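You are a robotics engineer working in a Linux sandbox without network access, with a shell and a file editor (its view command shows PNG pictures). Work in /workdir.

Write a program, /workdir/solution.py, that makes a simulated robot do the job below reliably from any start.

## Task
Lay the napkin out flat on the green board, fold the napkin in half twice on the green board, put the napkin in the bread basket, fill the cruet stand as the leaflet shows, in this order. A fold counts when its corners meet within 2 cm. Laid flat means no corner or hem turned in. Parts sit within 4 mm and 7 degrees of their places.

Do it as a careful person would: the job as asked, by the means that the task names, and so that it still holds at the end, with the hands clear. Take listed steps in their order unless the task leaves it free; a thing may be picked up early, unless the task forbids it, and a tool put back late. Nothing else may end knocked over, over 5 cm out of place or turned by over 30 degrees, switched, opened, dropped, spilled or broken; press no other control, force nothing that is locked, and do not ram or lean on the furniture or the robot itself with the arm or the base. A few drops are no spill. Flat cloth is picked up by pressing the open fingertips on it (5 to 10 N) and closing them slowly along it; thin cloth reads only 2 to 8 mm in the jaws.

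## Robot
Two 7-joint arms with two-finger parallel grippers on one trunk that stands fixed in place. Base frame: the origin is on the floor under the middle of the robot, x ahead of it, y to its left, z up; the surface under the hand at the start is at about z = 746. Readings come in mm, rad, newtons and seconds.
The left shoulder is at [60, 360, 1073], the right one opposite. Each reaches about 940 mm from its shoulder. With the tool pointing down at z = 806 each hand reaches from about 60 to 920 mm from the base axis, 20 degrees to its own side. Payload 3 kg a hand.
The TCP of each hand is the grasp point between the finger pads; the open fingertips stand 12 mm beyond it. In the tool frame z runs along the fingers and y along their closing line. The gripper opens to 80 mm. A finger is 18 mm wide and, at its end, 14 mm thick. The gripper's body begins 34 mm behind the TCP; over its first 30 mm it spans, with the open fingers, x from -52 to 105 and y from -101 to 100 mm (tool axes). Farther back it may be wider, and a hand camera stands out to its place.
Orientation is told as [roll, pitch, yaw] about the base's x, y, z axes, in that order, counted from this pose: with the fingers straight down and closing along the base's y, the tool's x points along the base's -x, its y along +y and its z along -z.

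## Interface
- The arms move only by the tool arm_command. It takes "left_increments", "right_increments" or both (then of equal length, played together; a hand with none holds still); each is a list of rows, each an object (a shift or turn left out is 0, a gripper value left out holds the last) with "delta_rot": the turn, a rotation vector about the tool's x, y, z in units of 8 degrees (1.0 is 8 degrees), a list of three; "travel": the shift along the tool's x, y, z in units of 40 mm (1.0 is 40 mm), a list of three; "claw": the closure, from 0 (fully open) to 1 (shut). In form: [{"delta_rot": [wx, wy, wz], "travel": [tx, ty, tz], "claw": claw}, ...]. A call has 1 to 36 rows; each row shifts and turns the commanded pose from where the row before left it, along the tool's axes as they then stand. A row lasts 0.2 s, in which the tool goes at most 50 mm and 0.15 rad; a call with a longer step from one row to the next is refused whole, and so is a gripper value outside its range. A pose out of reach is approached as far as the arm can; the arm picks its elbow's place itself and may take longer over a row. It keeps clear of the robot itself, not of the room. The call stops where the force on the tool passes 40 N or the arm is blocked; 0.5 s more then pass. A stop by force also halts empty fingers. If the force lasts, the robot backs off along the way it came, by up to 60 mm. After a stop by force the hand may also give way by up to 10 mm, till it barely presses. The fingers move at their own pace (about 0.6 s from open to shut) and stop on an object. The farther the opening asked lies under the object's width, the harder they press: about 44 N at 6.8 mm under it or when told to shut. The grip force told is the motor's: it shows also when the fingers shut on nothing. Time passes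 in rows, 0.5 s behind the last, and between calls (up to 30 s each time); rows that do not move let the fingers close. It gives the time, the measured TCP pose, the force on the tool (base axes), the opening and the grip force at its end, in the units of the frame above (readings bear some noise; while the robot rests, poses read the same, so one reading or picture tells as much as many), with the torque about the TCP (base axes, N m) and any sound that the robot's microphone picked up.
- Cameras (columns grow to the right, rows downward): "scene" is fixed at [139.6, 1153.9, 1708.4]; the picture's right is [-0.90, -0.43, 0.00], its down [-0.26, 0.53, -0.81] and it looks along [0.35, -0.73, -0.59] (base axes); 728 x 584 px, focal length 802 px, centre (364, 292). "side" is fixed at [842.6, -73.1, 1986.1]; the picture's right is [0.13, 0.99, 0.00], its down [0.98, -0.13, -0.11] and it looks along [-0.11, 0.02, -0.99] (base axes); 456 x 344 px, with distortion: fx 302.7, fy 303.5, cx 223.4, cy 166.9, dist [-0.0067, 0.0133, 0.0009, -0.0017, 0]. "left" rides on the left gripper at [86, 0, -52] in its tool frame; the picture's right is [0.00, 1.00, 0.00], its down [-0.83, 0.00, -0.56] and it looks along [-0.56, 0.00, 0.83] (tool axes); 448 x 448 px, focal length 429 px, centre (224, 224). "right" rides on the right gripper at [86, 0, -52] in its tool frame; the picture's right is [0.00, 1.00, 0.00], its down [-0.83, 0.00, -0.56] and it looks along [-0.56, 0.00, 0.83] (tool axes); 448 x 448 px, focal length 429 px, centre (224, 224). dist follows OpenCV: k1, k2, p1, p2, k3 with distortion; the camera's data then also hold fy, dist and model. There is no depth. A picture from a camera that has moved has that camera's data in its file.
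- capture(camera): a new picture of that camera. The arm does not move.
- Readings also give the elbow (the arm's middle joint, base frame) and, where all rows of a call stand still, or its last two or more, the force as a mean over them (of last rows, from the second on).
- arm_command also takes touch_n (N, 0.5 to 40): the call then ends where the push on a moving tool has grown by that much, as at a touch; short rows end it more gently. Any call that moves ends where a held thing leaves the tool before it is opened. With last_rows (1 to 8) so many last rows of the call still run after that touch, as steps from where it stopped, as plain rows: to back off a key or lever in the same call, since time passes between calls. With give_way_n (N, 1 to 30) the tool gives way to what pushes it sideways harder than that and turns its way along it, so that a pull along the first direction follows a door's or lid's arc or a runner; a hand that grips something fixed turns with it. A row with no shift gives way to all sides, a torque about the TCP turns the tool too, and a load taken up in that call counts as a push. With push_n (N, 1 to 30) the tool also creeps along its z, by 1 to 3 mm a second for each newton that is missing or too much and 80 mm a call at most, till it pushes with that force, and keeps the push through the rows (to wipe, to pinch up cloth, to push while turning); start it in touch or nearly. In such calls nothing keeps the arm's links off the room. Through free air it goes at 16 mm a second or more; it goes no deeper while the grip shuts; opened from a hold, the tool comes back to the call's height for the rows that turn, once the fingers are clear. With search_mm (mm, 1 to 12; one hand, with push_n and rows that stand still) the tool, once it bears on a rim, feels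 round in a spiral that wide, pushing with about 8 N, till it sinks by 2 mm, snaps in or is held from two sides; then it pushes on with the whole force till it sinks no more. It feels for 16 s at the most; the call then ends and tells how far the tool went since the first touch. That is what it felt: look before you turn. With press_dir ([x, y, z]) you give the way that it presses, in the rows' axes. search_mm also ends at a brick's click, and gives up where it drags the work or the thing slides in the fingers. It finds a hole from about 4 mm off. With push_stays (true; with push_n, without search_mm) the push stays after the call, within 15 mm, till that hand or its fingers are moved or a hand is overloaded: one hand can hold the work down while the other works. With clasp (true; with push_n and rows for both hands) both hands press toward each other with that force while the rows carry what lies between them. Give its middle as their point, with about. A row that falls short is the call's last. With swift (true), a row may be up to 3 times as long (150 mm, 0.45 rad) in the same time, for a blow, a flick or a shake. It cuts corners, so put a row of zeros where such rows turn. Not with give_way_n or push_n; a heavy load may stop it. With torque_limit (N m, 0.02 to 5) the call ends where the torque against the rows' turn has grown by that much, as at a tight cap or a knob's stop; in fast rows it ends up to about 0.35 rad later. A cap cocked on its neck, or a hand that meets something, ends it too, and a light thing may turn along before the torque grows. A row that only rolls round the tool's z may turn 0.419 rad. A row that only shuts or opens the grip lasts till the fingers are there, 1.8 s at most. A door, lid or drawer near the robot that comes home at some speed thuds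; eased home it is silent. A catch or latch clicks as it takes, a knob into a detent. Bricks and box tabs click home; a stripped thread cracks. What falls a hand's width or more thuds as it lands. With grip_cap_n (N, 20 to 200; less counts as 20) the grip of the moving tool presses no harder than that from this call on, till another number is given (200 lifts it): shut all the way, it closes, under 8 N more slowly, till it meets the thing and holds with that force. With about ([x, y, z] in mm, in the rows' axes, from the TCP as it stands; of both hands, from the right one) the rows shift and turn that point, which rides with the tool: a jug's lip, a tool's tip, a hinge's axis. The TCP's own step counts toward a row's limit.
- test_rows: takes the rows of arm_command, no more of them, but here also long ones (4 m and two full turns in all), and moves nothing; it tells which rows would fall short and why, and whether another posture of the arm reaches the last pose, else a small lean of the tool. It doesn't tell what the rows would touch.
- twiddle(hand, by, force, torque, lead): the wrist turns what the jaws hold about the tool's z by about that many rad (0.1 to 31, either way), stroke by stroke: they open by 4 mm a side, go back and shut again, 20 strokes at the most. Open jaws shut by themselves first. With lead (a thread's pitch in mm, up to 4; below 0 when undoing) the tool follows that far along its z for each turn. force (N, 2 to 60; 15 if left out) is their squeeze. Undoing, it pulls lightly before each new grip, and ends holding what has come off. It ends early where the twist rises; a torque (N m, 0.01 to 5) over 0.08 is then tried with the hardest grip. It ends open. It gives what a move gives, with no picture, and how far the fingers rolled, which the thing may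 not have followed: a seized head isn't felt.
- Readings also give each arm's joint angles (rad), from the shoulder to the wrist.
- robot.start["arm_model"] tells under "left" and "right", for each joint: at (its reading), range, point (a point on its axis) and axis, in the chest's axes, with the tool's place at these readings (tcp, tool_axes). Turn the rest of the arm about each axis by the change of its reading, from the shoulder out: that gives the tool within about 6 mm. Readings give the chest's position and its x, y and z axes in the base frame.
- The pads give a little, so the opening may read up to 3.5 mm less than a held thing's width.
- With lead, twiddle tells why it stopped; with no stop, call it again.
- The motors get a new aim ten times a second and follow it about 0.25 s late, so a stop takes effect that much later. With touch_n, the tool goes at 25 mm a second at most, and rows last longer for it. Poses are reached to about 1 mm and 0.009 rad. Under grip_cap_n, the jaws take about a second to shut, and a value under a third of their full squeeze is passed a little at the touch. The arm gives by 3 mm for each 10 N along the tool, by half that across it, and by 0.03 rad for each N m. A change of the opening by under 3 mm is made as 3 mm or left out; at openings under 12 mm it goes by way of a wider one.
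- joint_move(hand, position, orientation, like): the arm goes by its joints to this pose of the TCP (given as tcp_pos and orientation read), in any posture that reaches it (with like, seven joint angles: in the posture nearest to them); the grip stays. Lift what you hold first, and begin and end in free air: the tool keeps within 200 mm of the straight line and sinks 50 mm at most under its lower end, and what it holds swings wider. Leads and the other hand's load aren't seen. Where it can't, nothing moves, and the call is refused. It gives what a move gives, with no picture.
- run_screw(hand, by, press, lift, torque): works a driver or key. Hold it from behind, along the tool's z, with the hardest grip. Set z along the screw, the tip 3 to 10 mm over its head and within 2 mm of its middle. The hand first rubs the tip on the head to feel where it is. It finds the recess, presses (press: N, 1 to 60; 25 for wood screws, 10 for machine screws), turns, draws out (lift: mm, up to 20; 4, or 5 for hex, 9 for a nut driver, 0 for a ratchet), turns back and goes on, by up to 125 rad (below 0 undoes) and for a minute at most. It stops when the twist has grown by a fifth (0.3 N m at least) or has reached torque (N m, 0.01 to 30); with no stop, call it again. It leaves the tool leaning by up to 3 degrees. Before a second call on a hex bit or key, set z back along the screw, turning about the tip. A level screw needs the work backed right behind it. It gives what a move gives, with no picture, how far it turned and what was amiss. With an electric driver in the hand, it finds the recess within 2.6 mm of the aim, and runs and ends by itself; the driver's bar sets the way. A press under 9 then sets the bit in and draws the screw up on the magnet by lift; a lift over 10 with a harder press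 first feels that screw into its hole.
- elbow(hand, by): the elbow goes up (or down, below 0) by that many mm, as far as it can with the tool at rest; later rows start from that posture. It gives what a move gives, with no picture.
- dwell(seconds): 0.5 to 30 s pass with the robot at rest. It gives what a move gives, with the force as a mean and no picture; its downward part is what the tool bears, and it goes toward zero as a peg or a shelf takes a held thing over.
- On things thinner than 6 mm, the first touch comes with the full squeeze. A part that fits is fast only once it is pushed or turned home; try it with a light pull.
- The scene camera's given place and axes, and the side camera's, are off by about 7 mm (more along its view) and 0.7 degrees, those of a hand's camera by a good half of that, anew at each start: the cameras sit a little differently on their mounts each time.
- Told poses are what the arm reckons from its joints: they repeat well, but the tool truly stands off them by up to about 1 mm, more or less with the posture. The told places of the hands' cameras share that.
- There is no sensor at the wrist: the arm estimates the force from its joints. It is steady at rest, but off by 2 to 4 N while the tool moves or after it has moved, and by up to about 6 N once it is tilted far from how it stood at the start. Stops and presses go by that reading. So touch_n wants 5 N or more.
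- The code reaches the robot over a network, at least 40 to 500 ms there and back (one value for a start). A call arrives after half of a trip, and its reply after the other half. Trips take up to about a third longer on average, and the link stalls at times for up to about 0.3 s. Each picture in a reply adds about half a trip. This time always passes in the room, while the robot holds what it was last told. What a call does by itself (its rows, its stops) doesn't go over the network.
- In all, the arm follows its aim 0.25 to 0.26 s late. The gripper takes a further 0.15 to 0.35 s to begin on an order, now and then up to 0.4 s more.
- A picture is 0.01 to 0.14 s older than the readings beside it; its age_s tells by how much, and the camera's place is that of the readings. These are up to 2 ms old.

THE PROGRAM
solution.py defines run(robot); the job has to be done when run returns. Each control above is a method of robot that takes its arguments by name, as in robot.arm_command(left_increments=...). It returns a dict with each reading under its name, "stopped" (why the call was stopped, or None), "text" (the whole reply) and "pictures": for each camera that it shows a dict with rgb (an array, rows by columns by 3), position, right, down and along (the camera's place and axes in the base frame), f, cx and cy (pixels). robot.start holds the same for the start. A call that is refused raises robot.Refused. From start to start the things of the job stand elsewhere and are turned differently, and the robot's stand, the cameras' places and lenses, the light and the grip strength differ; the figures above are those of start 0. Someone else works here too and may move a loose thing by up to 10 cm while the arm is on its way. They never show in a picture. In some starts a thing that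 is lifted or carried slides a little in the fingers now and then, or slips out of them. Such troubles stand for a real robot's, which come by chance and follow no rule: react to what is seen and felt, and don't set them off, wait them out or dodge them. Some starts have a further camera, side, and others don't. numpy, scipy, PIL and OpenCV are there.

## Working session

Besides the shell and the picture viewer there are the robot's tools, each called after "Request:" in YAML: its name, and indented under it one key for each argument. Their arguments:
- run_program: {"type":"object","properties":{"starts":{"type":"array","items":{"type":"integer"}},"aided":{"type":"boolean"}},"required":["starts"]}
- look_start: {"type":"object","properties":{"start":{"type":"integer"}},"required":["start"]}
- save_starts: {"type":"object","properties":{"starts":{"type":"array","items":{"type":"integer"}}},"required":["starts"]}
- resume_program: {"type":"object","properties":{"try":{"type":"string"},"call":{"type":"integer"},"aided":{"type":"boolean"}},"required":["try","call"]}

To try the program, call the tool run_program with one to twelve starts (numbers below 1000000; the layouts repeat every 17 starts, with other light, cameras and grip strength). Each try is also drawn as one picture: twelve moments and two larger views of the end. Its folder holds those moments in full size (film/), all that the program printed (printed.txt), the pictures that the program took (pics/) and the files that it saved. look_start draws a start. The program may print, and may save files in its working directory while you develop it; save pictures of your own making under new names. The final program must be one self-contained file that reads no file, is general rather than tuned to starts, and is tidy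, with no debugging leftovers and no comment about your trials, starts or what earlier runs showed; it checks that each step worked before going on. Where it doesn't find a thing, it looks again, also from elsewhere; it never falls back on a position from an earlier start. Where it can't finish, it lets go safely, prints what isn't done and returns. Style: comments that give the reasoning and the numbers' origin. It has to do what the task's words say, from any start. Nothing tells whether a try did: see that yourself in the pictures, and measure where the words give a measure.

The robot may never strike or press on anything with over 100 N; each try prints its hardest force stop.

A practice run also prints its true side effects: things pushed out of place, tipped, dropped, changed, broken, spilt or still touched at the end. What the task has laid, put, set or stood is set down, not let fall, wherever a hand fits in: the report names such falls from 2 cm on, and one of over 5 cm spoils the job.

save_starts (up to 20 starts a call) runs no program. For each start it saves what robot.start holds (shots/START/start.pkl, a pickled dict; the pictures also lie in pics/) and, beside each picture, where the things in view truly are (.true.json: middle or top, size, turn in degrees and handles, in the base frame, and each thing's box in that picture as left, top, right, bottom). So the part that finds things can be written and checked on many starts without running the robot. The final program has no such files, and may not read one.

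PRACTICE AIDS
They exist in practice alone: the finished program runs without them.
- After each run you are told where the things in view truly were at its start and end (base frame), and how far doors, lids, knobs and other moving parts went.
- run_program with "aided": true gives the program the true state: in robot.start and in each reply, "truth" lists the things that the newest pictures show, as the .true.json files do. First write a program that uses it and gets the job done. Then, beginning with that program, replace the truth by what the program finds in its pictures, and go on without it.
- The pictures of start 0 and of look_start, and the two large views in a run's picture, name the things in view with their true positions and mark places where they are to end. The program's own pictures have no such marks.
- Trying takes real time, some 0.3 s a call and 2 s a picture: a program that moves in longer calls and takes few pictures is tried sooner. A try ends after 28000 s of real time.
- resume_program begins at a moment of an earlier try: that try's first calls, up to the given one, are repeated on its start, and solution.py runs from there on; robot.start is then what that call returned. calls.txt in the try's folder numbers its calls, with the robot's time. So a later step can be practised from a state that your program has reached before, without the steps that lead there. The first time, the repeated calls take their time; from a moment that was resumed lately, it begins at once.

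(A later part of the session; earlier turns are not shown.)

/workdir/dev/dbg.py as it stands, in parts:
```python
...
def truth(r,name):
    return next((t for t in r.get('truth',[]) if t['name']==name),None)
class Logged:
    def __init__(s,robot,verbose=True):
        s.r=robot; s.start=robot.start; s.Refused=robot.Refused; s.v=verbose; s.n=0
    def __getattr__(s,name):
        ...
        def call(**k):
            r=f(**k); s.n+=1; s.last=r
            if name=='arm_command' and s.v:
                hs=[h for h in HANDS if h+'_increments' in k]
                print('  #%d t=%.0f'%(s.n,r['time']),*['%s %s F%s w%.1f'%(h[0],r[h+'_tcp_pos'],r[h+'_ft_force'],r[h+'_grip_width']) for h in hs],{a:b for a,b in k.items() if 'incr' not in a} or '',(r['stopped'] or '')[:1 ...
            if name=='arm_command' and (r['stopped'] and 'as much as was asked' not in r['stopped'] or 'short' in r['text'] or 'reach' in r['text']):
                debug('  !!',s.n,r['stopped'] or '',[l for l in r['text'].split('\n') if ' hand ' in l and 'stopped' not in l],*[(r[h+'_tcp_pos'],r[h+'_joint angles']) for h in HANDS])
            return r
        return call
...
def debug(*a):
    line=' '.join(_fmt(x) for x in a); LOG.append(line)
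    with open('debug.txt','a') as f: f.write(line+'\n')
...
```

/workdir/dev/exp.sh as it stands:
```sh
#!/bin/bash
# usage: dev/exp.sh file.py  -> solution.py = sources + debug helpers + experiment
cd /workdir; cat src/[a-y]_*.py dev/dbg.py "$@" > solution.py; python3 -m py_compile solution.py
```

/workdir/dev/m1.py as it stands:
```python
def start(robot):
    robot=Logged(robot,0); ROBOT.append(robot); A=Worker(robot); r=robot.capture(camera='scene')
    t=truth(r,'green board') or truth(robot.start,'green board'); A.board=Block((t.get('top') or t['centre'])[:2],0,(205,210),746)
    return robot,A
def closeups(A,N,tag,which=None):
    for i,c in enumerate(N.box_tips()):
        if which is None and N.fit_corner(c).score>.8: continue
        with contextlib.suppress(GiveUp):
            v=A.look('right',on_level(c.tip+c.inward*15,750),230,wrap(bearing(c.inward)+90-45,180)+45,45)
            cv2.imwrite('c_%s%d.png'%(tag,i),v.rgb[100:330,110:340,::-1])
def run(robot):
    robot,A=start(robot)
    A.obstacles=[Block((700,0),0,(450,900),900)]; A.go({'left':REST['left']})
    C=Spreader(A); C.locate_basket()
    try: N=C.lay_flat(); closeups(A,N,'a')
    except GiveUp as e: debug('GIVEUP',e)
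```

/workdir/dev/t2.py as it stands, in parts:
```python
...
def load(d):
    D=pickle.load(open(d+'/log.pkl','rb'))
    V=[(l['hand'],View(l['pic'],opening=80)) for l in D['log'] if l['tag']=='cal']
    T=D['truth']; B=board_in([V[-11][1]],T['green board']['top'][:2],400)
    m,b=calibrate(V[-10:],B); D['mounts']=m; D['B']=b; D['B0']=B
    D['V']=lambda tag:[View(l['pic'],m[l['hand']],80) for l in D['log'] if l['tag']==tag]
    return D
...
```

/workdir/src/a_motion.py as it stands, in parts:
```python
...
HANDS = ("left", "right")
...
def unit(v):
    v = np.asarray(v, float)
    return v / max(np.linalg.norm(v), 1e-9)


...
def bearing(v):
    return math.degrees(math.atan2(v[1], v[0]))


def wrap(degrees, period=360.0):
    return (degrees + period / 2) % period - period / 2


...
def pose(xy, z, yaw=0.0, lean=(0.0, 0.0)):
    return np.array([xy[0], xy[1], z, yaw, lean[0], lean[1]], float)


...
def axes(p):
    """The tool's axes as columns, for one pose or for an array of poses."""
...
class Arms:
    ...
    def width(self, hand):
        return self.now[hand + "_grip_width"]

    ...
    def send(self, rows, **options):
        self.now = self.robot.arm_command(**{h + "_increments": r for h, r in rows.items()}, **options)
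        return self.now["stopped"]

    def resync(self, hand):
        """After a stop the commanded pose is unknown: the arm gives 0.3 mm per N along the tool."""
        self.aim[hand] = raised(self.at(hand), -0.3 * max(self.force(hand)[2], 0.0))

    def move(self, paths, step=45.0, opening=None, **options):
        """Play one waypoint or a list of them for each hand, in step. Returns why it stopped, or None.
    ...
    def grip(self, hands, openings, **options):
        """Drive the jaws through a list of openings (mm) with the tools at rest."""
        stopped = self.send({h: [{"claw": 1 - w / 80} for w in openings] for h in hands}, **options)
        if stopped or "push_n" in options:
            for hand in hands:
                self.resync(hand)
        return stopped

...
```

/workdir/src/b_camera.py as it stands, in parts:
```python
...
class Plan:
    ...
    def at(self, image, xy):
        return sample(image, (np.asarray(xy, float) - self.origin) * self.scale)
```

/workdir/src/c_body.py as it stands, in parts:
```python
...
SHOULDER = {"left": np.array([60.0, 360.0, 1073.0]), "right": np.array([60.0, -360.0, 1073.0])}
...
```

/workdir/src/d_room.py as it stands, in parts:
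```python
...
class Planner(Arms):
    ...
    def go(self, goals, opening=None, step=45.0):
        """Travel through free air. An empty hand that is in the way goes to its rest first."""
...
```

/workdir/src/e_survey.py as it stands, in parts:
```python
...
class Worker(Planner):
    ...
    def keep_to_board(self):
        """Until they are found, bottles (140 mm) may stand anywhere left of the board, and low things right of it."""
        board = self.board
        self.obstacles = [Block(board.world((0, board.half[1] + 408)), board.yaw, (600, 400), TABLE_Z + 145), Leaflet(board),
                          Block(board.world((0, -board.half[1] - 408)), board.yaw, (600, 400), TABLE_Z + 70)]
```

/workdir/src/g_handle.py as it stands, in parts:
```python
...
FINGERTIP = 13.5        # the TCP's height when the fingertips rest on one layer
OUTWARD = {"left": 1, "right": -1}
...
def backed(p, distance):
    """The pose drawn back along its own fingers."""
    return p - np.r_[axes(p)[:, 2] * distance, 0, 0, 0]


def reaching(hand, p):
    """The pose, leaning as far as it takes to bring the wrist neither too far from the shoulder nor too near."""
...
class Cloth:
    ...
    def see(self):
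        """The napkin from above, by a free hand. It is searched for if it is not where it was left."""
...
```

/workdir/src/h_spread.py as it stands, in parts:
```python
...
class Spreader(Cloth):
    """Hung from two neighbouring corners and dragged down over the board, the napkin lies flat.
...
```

View /workdir/view/a.png

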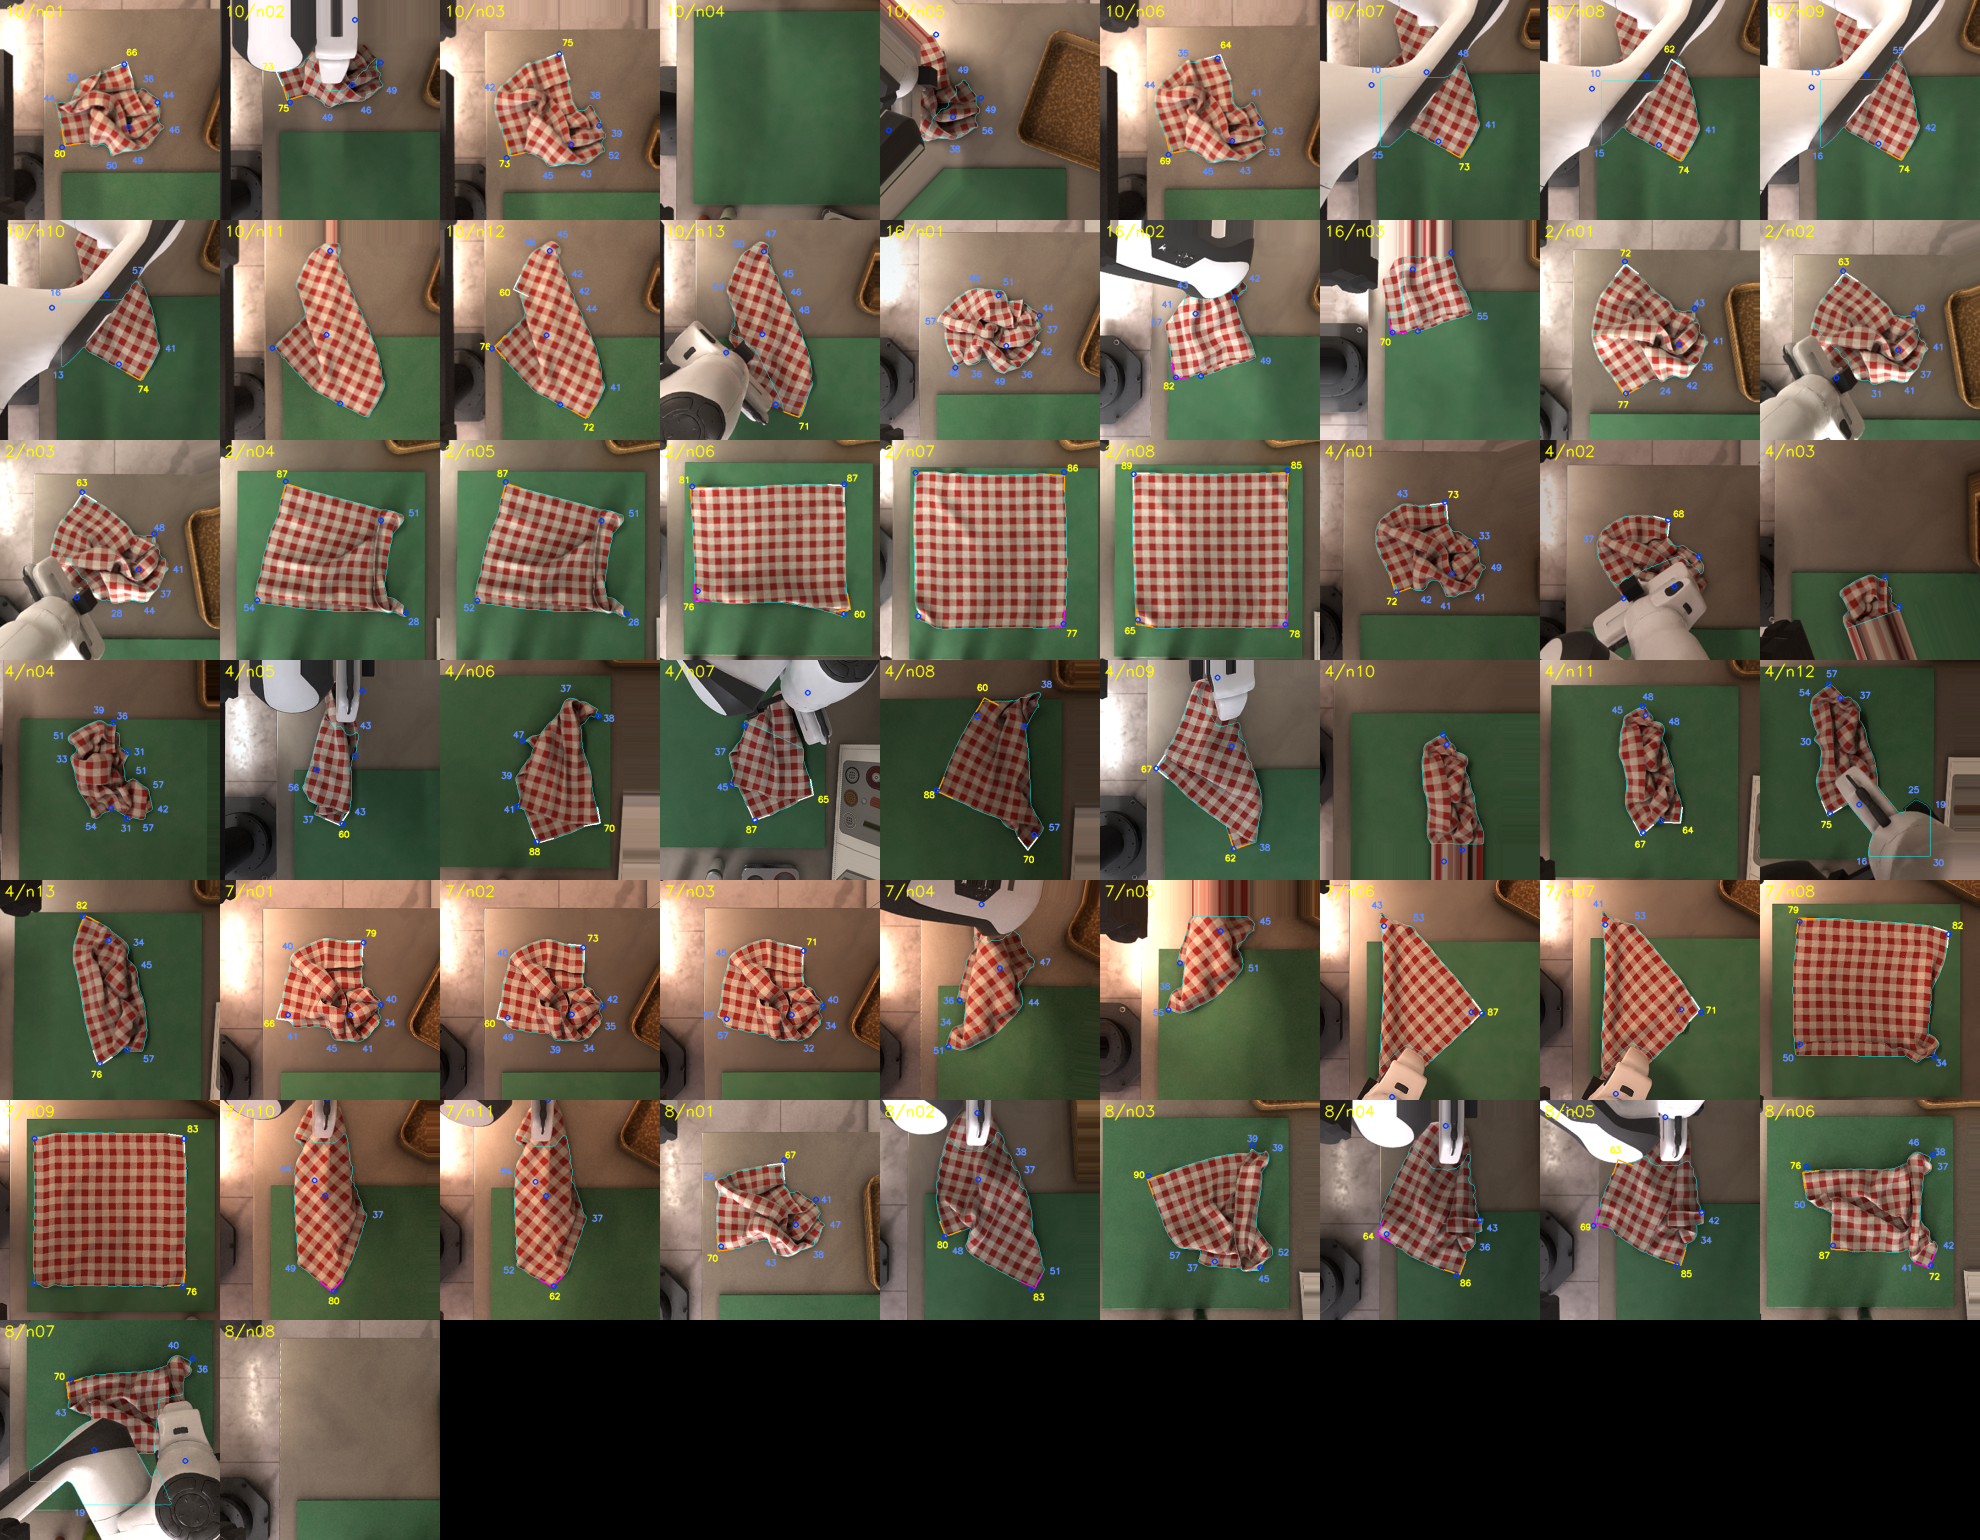

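```bash
cd /workdir && tail -2 runs/068_start2/calls.txt; python3 - <<'E'
p='/workdir/dev/dbg.py'; s=open(p).read()
s=s.replace("""debug('  !!',s.n,r['stopped'] or '',[l for l in r['text'].split('\\n') if ' hand ' in l and 'stopped' not in l],*[(r[h+'_tcp_pos'],r[h+'_joint angles']) for h in HANDS])""",
"""debug('  !!',s.n,(r['stopped'] or '').replace('(the readings are from after the stop)','').split(';')[0][11:],[l[:5]+l[l.find('(row'):][:60] for l in r['text'].split('\\n') if 'out of reach' in l],'sw',[swivel(r,h) for h in HANDS])""")
s+='''
def wrist_of(r,h):
    M=ARMM[0][h]; q=np.array(r[h+'_joint angles'])-M['at']; p=np.array(M['point'][5],float)
    for j in (3,2,1,0): o=np.array(M['point'][j]); p=o+Rotation.from_rotvec(np.array(M['axis'][j])*q[j]).apply(p-o)
    return p+[0,0,1073.]
ARMM=[]
def swivel(r,h):
    if not ARMM: return 0
    a=unit(wrist_of(r,h)-SHOULDER[h]); e=np.array(r[h+'_elbow'])-SHOULDER[h]; side=unit(np.cross([0,0,1.],a)); up=np.cross(a,side)
    return round(math.degrees(math.atan2(e@side*OUTWARD[h],e@up)))
'''
s=s.replace("s.v=verbose; s.n=0","s.v=verbose; s.n=0; ARMM.extend([robot.start['arm_model']] if 'arm_model' in robot.start else [])")
open(p,'w').write(s)
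E
cat > dev/m2.py <<'E'
def pin(A,h,xy,inward,op,share,push,n,give=False):
    yaw=wrap(bearing(inward)-90-45,180)+45; p=reaching(h,pose(xy,746+FINGERTIP,yaw))
    A.go({h:backed(p,40)},op); A.move({h:backed(p,4)},15)
    A.grip([h],[op]*9,push_n=push+1,give_way_n=1,grip_cap_n=20)
    f=(axes(p).T@np.r_[inward,0]*op/2/n/40*share).tolist()
    A.send({h:[{'claw':1-w/80,'travel':f} for w in np.linspace(op,0,n+1)[1:]]+[{'claw':1.}]*2},push_n=push,**({'give_way_n':15} if give else {})); A.resync(h); w=A.width(h)
    if w>.5:
        f=(-np.array(f)*n/8).tolist(); A.send({h:[{'claw':1-x/80,'travel':f} for x in np.linspace(0,op,9)[1:]]+[{}]*2},push_n=4); A.resync(h)
    A.move({h:backed(A.aim[h],40)},20); return w
def run(robot):
    robot,A=start(robot); A.keep_to_board(); A.obstacles.pop(); h='right'
    if not ARMM: ARMM.append(pickle.loads(ARM0))
    for g in (pose((560,-100),1200,0,(20,20)),pose((400,-400),790,180),pose((400,-400),790,0),pose((650,0),800,-60),pose((500,-150),800,150)):
        A.go({h:g}); a=swivel(A.now,h); t=A.now['time']; A.now=robot.elbow(hand=h,by=400); debug('sw',a,swivel(A.now,h),A.now['time']-t,A.at(h)-g,A.now['right_joint angles'])
    debug(A.now['text'][-300:])
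    V=[(44,1,9,10),(56,1,9,14),(44,0,9,10),(44,1,15,10),(44,1,5,10),(66,1,9,16)]; k=0
    for rep in range(3):
      for side in range(4):
        for pos in ((-90,0,90)[rep],):
            K=np.array(truth(robot.capture(camera='scene'),'napkin')['own_corners'])[:,:2]
            a,b=K[side],K[(side+1)%4]; m=(a+b)/2; inward=unit(K.mean(0)-m); op,share,push,n=V[k%6]; k+=1
            debug(side,pos,(op,share,push,n),pin(A,h,m+unit(b-a)*pos+inward*(15+op/2),inward,op,share,push,n))
    C=Spreader(A); C.place=A.board.centre; C.see()
E
python3 - <<'E' > dev/arm0.py
import pickle; print('ARM0=',repr(pickle.dumps(pickle.load(open('/workdir/shots/0/start.pkl','rb'))['arm_model'])))
E
dev/exp.sh dev/arm0.py dev/m1.py dev/m2.py
```

```text
87 281.6 s arm_command
88 281.8 s capture
```

Request:
resume_program:
  try: "068_start2"
  call: 82
  aided: true

```text
start 2: the program ran to its end; ended at 477 s after 94 calls; force stops 0; side effects: none; picture: runs/069_start2/film.png
truly, at the start (base frame, mm): napkin middle [582.0, -439.0, 754.0], its own corners [[635.0, -415.0, 741.0], [669.0, -494.0, 741.0], [516.0, -598.0, 741.0], [518.0, -307.0, 743.0]], 41% lying open; green board top [645.0, -60.0, 746.0], turned 90.0 degrees; bread basket top [864.0, -440.0, 745.0], turned -100.0 degrees; cruet stand middle [769.0, 334.0, 796.0], turned -94.0 degrees; oil cruet middle [607.0, 317.0, 810.0], turned 13.0 degrees; chilli oil bottle middle [558.0, 374.0, 789.0], turned -102.0 degrees; vinegar cruet middle [568.0, 180.0, 810.0], turned -47.0 degrees; salt shaker middle [675.0, 189.0, 773.0], turned -64.0 degrees; toothpick holder middle [649.0, 467.0, 771.0], turned 41.0 degrees; pepper shaker middle [465.0, 176.0, 773.0], turned -46.0 degrees; cruet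 stand leaflet middle [973.0, 258.0, 873.0], turned -90.0 degrees; bread basket middle [864.0, -440.0, 760.0], turned -100.0 degrees
truly, at the end (base frame, mm): napkin middle [643.0, -76.0, 747.0], its own corners [[807.0, 86.0, 751.0], [485.0, 81.0, 747.0], [479.0, -233.0, 747.0], [804.0, -247.0, 748.0]], 97% lying open; green board top [645.0, -60.0, 746.0], turned 90.0 degrees; bread basket top [864.0, -440.0, 745.0], turned -100.0 degrees; cruet stand middle [769.0, 334.0, 796.0], turned -94.0 degrees; oil cruet middle [607.0, 317.0, 810.0], turned 13.0 degrees; chilli oil bottle middle [558.0, 374.0, 789.0], turned -102.0 degrees; vinegar cruet middle [568.0, 180.0, 810.0], turned -47.0 degrees; salt shaker middle [675.0, 189.0, 773.0], turned -64.0 degrees; toothpick holder middle [649.0, 467.0, 771.0], turned 41.0 degrees; pepper shaker middle [465.0, 176.0, 773.0], turned -46.0 degrees
```

```bash
cd /workdir && cat runs/069*/debug.txt | cut -c1-200
```

```text
sw 8 9 1.00 [1.00 -0.30 0.40 -0.17 -0.04 -0.08] [0.95 -0.28 -0.46 2.17 0.04 0.75 0.45]
sw 17 6 1.70 [0.40 1.70 -0.40 -0.21 0.00 0.17] [2.35 -0.22 -2.65 2.83 -0.70 0.15 -2.75]
sw 9 5 1.40 [-0.60 -1.00 -0.90 -0.11 0.11 -0.11] [2.44 -0.21 -2.72 2.84 -0.65 0.14 0.35]
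  !! 8  [right(row 11: joint 1, 7 at its end (1 is at the shoulder); short] sw [2 50]
sw 50 50 1.10 [-13.1 -24.9 -1.20 3.6 -0.25 -0.03] [2.86 -1.12 -2.14 1.65 -1.08 1.03 2.07]
sw 61 19 1.90 [0.00 -0.30 -1.10 0.00 0.11 0.20] [2.77 -0.51 -2.43 2.38 -0.76 0.48 -1.64]
_force: 0.2
right_joint angles: [2.775, -0.511, -2.429, 2.377, -0.761, 0.48, -1.639]
right_elbow: [275.1, -383.9, 1318.0]
right hand out of reach, approached as far as the arm can: row 1
chest position: [-0.0, 0.3, 1073.0]
chest axes: [[1.0, 0.0, 0.0001], [0.0, 1.0, -0.0002], [-0.0001, 0.0002, 1.0]]
  !! 13  [right(row 17: joint 1, 2 at its end (1 is at the shoulder); short] sw [2 96]
  !! 14  [right(row 1: joint 1, 2 at its end (1 is at the shoulder); short ] sw [2 96]
  !! 15  [right(row 2: joint 1, 2 at its end (1 is at the shoulder); short ] sw [2 96]
0 -90 [44 1 9 10] 0.00
1 -90 [56 1 9 14] 1.90
2 -90 [44 0 9 10] 0.00
3 -90 [44 1 15 10] 1.90
  !! 39  [right(row 12: joint 1, 2 at its end (1 is at the shoulder); short] sw [2 96]
  !! 40  [right(row 1: joint 1, 2 at its end (1 is at the shoulder); short ] sw [2 96]
  !! 41  [right(row 5: joint 1, 2 at its end (1 is at the shoulder); short ] sw [2 96]
0 0 [44 1 5 10] 0.00
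1 0 [66 1 9 16] 1.90
2 0 [44 1 9 10] 1.90
3 0 [56 1 9 14] 1.90
0 90 [44 0 9 10] 1.90
1 90 [44 1 15 10] 1.50
2 90 [44 1 5 10] 1.90
  !! 87  [right(row 10: joint 1, 2 at its end (1 is at the shoulder); short] sw [2 95]
  !! 88  [right(row 1: joint 1, 2 at its end (1 is at the shoulder); short ] sw [2 95]
  !! 89  [right(row 4: joint 1, 2 at its end (1 is at the shoulder); short ] sw [2 94]
3 90 [66 1 9 16] 0.00
  snap 1 open [[807 86 751] [485 81 747] [479 -233 747] [804 -247 748]] 758
```

```bash
cd /workdir && wc -l src/*.py dev/*.py | tail -80 && cat src/a_motion.py src/c_body.py
```

```text
   159 src/a_motion.py
   127 src/b_camera.py
    85 src/c_body.py
   114 src/d_room.py
   144 src/e_survey.py
   137 src/f_napkin.py
   179 src/g_handle.py
   179 src/h_spread.py
   182 src/i_parts.py
   283 src/j_cruet.py
     1 dev/arm0.py
     9 dev/base.py
     5 dev/crop.py
    60 dev/dbg.py
    64 dev/lib0.py
    16 dev/m1.py
    23 dev/m2.py
    10 dev/mont.py
    12 dev/mont2.py
     7 dev/n0.py
    26 dev/n1.py
     8 dev/n2.py
     3 dev/n3.py
     9 dev/summ.py
    13 dev/t1.py
    12 dev/t2.py
    28 dev/t3.py
    12 dev/t4.py
    13 dev/t5.py
    12 dev/t6.py
    15 dev/t7.py
     7 dev/t8.py
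    16 dev/t9.py
    18 dev/tile.py
    16 dev/w1.py
    17 dev/w2.py
    14 dev/x1.py
    26 dev/x2.py
    24 dev/x3.py
    26 dev/x4.py
    21 dev/x5.py
    14 dev/x6.py
    19 dev/x7.py
    21 dev/x_common.py
    20 dev/y1.py
    30 dev/y10.py
    26 dev/y11.py
     8 dev/y12.py
    26 dev/y13.py
    25 dev/y14.py
    21 dev/y15.py
    11 dev/y16.py
    25 dev/y17.py
    19 dev/y18.py
    33 dev/y19.py
    22 dev/y2.py
    11 dev/y20.py
    18 dev/y21.py
    19 dev/y22.py
    10 dev/y23.py
    21 dev/y24.py
    29 dev/y3.py
    18 dev/y4.py
    11 dev/y5.py
    18 dev/y6.py
    15 dev/y7.py
    14 dev/y8.py
     8 dev/y9.py
    44 dev/y_common.py
    25 dev/y_e.py
   123 dev/y_pair.py
    29 dev/y_s.py
   147 dev/y_z.py
    32 dev/y_z2.py
    17 dev/z1.py
    18 dev/z2.py
     5 dev/z3.py
    25 dev/z4.py
     7 dev/z5.py
  3116 total
import contextlib
import copy
import itertools
import math

import cv2
import numpy as np
from scipy import ndimage, optimize, signal
from scipy.spatial.transform import Rotation

HANDS = ("left", "right")


class GiveUp(Exception):
    """A step cannot be finished."""


def unit(v):
    v = np.asarray(v, float)
    return v / max(np.linalg.norm(v), 1e-9)


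def heading(degrees):
    return np.array([math.cos(math.radians(degrees)), math.sin(math.radians(degrees))])


def bearing(v):
    return math.degrees(math.atan2(v[1], v[0]))


def wrap(degrees, period=360.0):
    return (degrees + period / 2) % period - period / 2


def norm(v):
    return float(np.linalg.norm(v))


# ----------------------------------------------------------------------------- poses
# A pose is (x, y, z, yaw, lean_x, lean_y) in mm and degrees. The tool is turned by yaw
# about the vertical and then tipped so that its fingers point along the lean vector.
# Yaw is never wrapped, so a straight blend of two poses stays inside the wrist's range.

TOOL_DOWN = np.diag([-1.0, 1.0, -1.0])


def pose(xy, z, yaw=0.0, lean=(0.0, 0.0)):
    return np.array([xy[0], xy[1], z, yaw, lean[0], lean[1]], float)


def raised(p, dz):
    return p + [0, 0, dz, 0, 0, 0]


def blend(path, at):
    """Poses between the waypoints of a path; whole numbers are the waypoints themselves."""
    return np.column_stack([np.interp(at, np.arange(len(path)), column) for column in np.transpose(path)])


def axes(p):
    """The tool's axes as columns, for one pose or for an array of poses."""
    p = np.asarray(p, float)
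    zero = np.zeros_like(p[..., 0])
    tip = Rotation.from_rotvec(np.stack([p[..., 5], -p[..., 4], zero], -1), degrees=True)
    turn = Rotation.from_rotvec(np.stack([zero, zero, p[..., 3]], -1), degrees=True)
    return (tip * turn).as_matrix() @ TOOL_DOWN


def pose_from(position, tool_axes, near_yaw):
    z = tool_axes[:, 2]
    lean = unit(z[:2]) * math.degrees(math.atan2(norm(z[:2]), -z[2]))
    turn = axes(pose((0, 0), 0, 0, lean)).T @ tool_axes
    yaw = -math.degrees(math.atan2(turn[1, 0], turn[0, 0]))
    return pose(position, position[2], near_yaw + wrap(yaw - near_yaw), lean)


class Arms:
    """Turns waypoints into rows and keeps track of where the hands were sent."""

    def __init__(self, robot):
        self.robot = robot
        self.now = robot.start
        self.aim = {}
        for hand in HANDS:
            shoulder, *_, wrist = self.now[hand + "_joint angles"]
            self.aim[hand] = pose((0, 0), 0, math.degrees(wrist - shoulder) * (1 if hand == "left" else -1))
            self.aim[hand] = self.at(hand)

    def tool_axes(self, hand):
        return Rotation.from_euler("xyz", self.now[hand + "_orientation"]).as_matrix() @ TOOL_DOWN

    def at(self, hand):
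        return pose_from(self.now[hand + "_tcp_pos"], self.tool_axes(hand), self.aim[hand][3])

    def width(self, hand):
        return self.now[hand + "_grip_width"]

    def force(self, hand):
        return np.array(self.now[hand + "_ft_force"], float)

    def send(self, rows, **options):
        self.now = self.robot.arm_command(**{h + "_increments": r for h, r in rows.items()}, **options)
        return self.now["stopped"]

    def resync(self, hand):
        """After a stop the commanded pose is unknown: the arm gives 0.3 mm per N along the tool."""
        self.aim[hand] = raised(self.at(hand), -0.3 * max(self.force(hand)[2], 0.0))

    def move(self, paths, step=45.0, opening=None, **options):
        """Play one waypoint or a list of them for each hand, in step. Returns why it stopped, or None.

        The opening is one value, or a list with one for the start and one for each waypoint."""
        paths = {h: np.vstack([self.aim[h], p]) for h, p in paths.items()}
        legs = np.array([np.diff(p, axis=0) for p in paths.values()])
        turn = np.abs(legs[..., 3]) + np.linalg.norm(legs[..., 4:], axis=-1)
        # A row may turn 8.6 degrees; slow moves turn more slowly too.
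        cost = np.maximum(np.linalg.norm(legs[..., :3], axis=-1) / step, turn / min(8.0, 2 + step / 5)).max(0)
        if np.all(np.abs(legs[..., [0, 1, 2, 4, 5]]) < 1e-6) and step >= 45:
            cost = turn.max(0) / 22
        stations = np.r_[0, np.cumsum(np.maximum(cost, 1e-6))]
        times = np.linspace(0, stations[-1], math.ceil(stations[-1] - 1e-9) + 1)
        claws = [{}] * len(times) if opening is None else [
            {"claw": 1 - w / 80} for w in np.interp(times, stations, np.broadcast_to(opening, len(stations)))]
        tracks, rows = {}, {}
        for hand, path in paths.items():
            track = blend(path, np.interp(times, stations, np.arange(len(path))))
            frames = axes(track)
            back = frames[:-1].transpose(0, 2, 1)
            shifts = np.einsum("nij,nj->ni", back, np.diff(track[:, :3], axis=0)) / 40
            turns = Rotation.from_matrix(back @ frames[1:]).as_rotvec(degrees=True) / 8
            tracks[hand] = track
            rows[hand] = [{"travel": s.tolist(), "delta_rot": t.tolist(), **c} for s, t, c in zip(shifts, turns, claws[1:])]
        for first in range(0, len(times) - 1, 36):
            stopped = self.send({h: r[first:first + 36] for h, r in rows.items()}, **options)
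            for hand, track in tracks.items():
                self.aim[hand] = track[min(first + 36, len(times) - 1)]
                miss = self.at(hand) - self.aim[hand]
                if norm(miss[:3]) > 12 or norm(miss[3:]) > 4:
                    stopped = stopped or f"the {hand} hand fell short by {norm(miss[:3]):.0f} mm"
            for hand in tracks:
                miss = self.at(hand) - self.aim[hand]
                if stopped or "push_n" in options:
                    self.resync(hand)
                elif norm(self.force(hand)) < 4.5 and (norm(miss[:3]) > 1.6 or norm(miss[3:]) > 0.8):
                    self.aim[hand] = self.at(hand)
            if stopped:
                return stopped
        return None

    def grip(self, hands, openings, **options):
        """Drive the jaws through a list of openings (mm) with the tools at rest."""
        stopped = self.send({h: [{"claw": 1 - w / 80} for w in openings] for h in hands}, **options)
        if stopped or "push_n" in options:
            for hand in hands:
                self.resync(hand)
        return stopped

    def wait(self, seconds):
        self.now = self.robot.dwell(seconds=seconds)


# ----------------------------------------------------------------------------- reach and clearance

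SHOULDER = {"left": np.array([60.0, 360.0, 1073.0]), "right": np.array([60.0, -360.0, 1073.0])}
ARM_SPAN = 719.0        # shoulder to wrist centre with the arm straight, from the arm model
ARM_FOLDED = 230.0      # the same with the elbow 5 degrees from its end
WRIST_BACK = 207.0      # the wrist centre lies this far behind the TCP ...
WRIST_ASIDE = 88.0      # ... and this far off the tool's axis, toward the shoulder
# Joint 7 turns from -209 to 119 degrees (mirrored on the right); 15 degrees are kept in hand.
YAW_RANGE = {"left": (-194.0, 104.0), "right": (-104.0, 194.0)}


def wrist_centres(hand, poses):
    z = axes(poses)[..., 2]
    on_axis = poses[..., :3] - WRIST_BACK * z
    home = SHOULDER[hand] - on_axis
    home -= z * (home * z).sum(-1, keepdims=True)
    return on_axis + WRIST_ASIDE * home / np.linalg.norm(home, axis=-1, keepdims=True)


def reach_left(hand, poses):
    """How many mm of reach are to spare at each pose; negative where the wrist cannot turn that far."""
    poses = np.asarray(poses, float)
    arm = wrist_centres(hand, poses) - SHOULDER[hand]
    turn = poses[..., 3] - np.degrees(np.arctan2(arm[..., 1], arm[..., 0]))
    low, high = YAW_RANGE[hand]
    far = np.linalg.norm(arm, axis=-1)
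    spare = np.minimum(ARM_SPAN - far, far - ARM_FOLDED)
    return np.where((turn < low) | (turn > high), -100.0, spare)


def box_points(x, y, z, pitch):
    """Points on the faces of a box given by its three ranges."""
    ticks = [np.linspace(a, b, max(2, math.ceil(abs(b - a) / pitch) + 1)) for a, b in (x, y, z)]
    grid = np.stack(np.meshgrid(*ticks, indexing="ij"), -1)
    inner = np.zeros(grid.shape[:3], bool)
    inner[1:-1, 1:-1, 1:-1] = True
    return grid[~inner]


def finger_points(opening):
    """The pads are 18 x 14 mm; toward the body the fingers bend outward by 12 mm."""
    half = opening / 2
    finger = np.vstack([box_points((-9, 9), (half, half + 14), (-6, 12), 6),
                        box_points((-10, 10), (half + 10, half + 20), (-15, -15), 6),
                        box_points((-11, 11), (half + 12, half + 26), (-34, -24), 8)])
    return np.vstack([finger, finger * [1, -1, 1]])


def body_points():
    """The gripper behind the fingers, as measured in pictures of one hand taken by the other."""
    around = np.array([heading(a) for a in range(0, 360, 20)])
    parts = [box_points((-20, 20), (-102, 102), (-62, -34), 10),
             box_points((-27, 27), (-102, 102), (-122, -76), 16),
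             box_points((-52, -25), (-16, 16), (-90, -54), 10),
             box_points((76, 110), (-16, 16), (-93, -58), 11)]
    parts += [box_points((x, x), (-8, 8), (-122 + 0.45 * x, -106 + 0.45 * x), 16) for x in range(30, 80, 10)]
    parts += [np.column_stack([around * radius, np.full(len(around), z)])
              for radius, z in ((46, -120), (90, -125), (90, -155), (46, -190), (60, -230), (60, -300))]
    return np.vstack(parts)


BODY = body_points()


def hand_points(poses, points):
    poses = np.asarray(poses, float)
    return poses[..., None, :3] + points @ np.swapaxes(axes(poses), -1, -2)


def arm_points(hand, p):
    """A coarse outline of hand, wrist and forearm, as centres and radii of balls."""
    tool = np.array([[0, y, z] for y in (-75, -25, 25, 75) for z in (-55, -95)] +
                    [[0, 0, -5], [93, 0, -75], [-35, 0, -72], [0, 0, -150], [0, 0, -210], [0, 0, -260]], float)
    radii = [33] * 8 + [30, 25, 25, 85, 55, 55] + [85, 70, 70]
    wrist = wrist_centres(hand, p)
    elbow = (wrist + SHOULDER[hand]) / 2 + [0, 0, 180]
    forearm = [wrist + (elbow - wrist) * k for k in (0, 0.3, 0.6)]
    return np.vstack([hand_points(p, tool), forearm]), np.array(radii, float)


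def gap_between_arms(left, right):
    (a, ra), (b, rb) = arm_points("left", left), arm_points("right", right)
    return float((np.linalg.norm(a[:, None] - b[None], axis=-1) - ra[:, None] - rb[None]).min())
```

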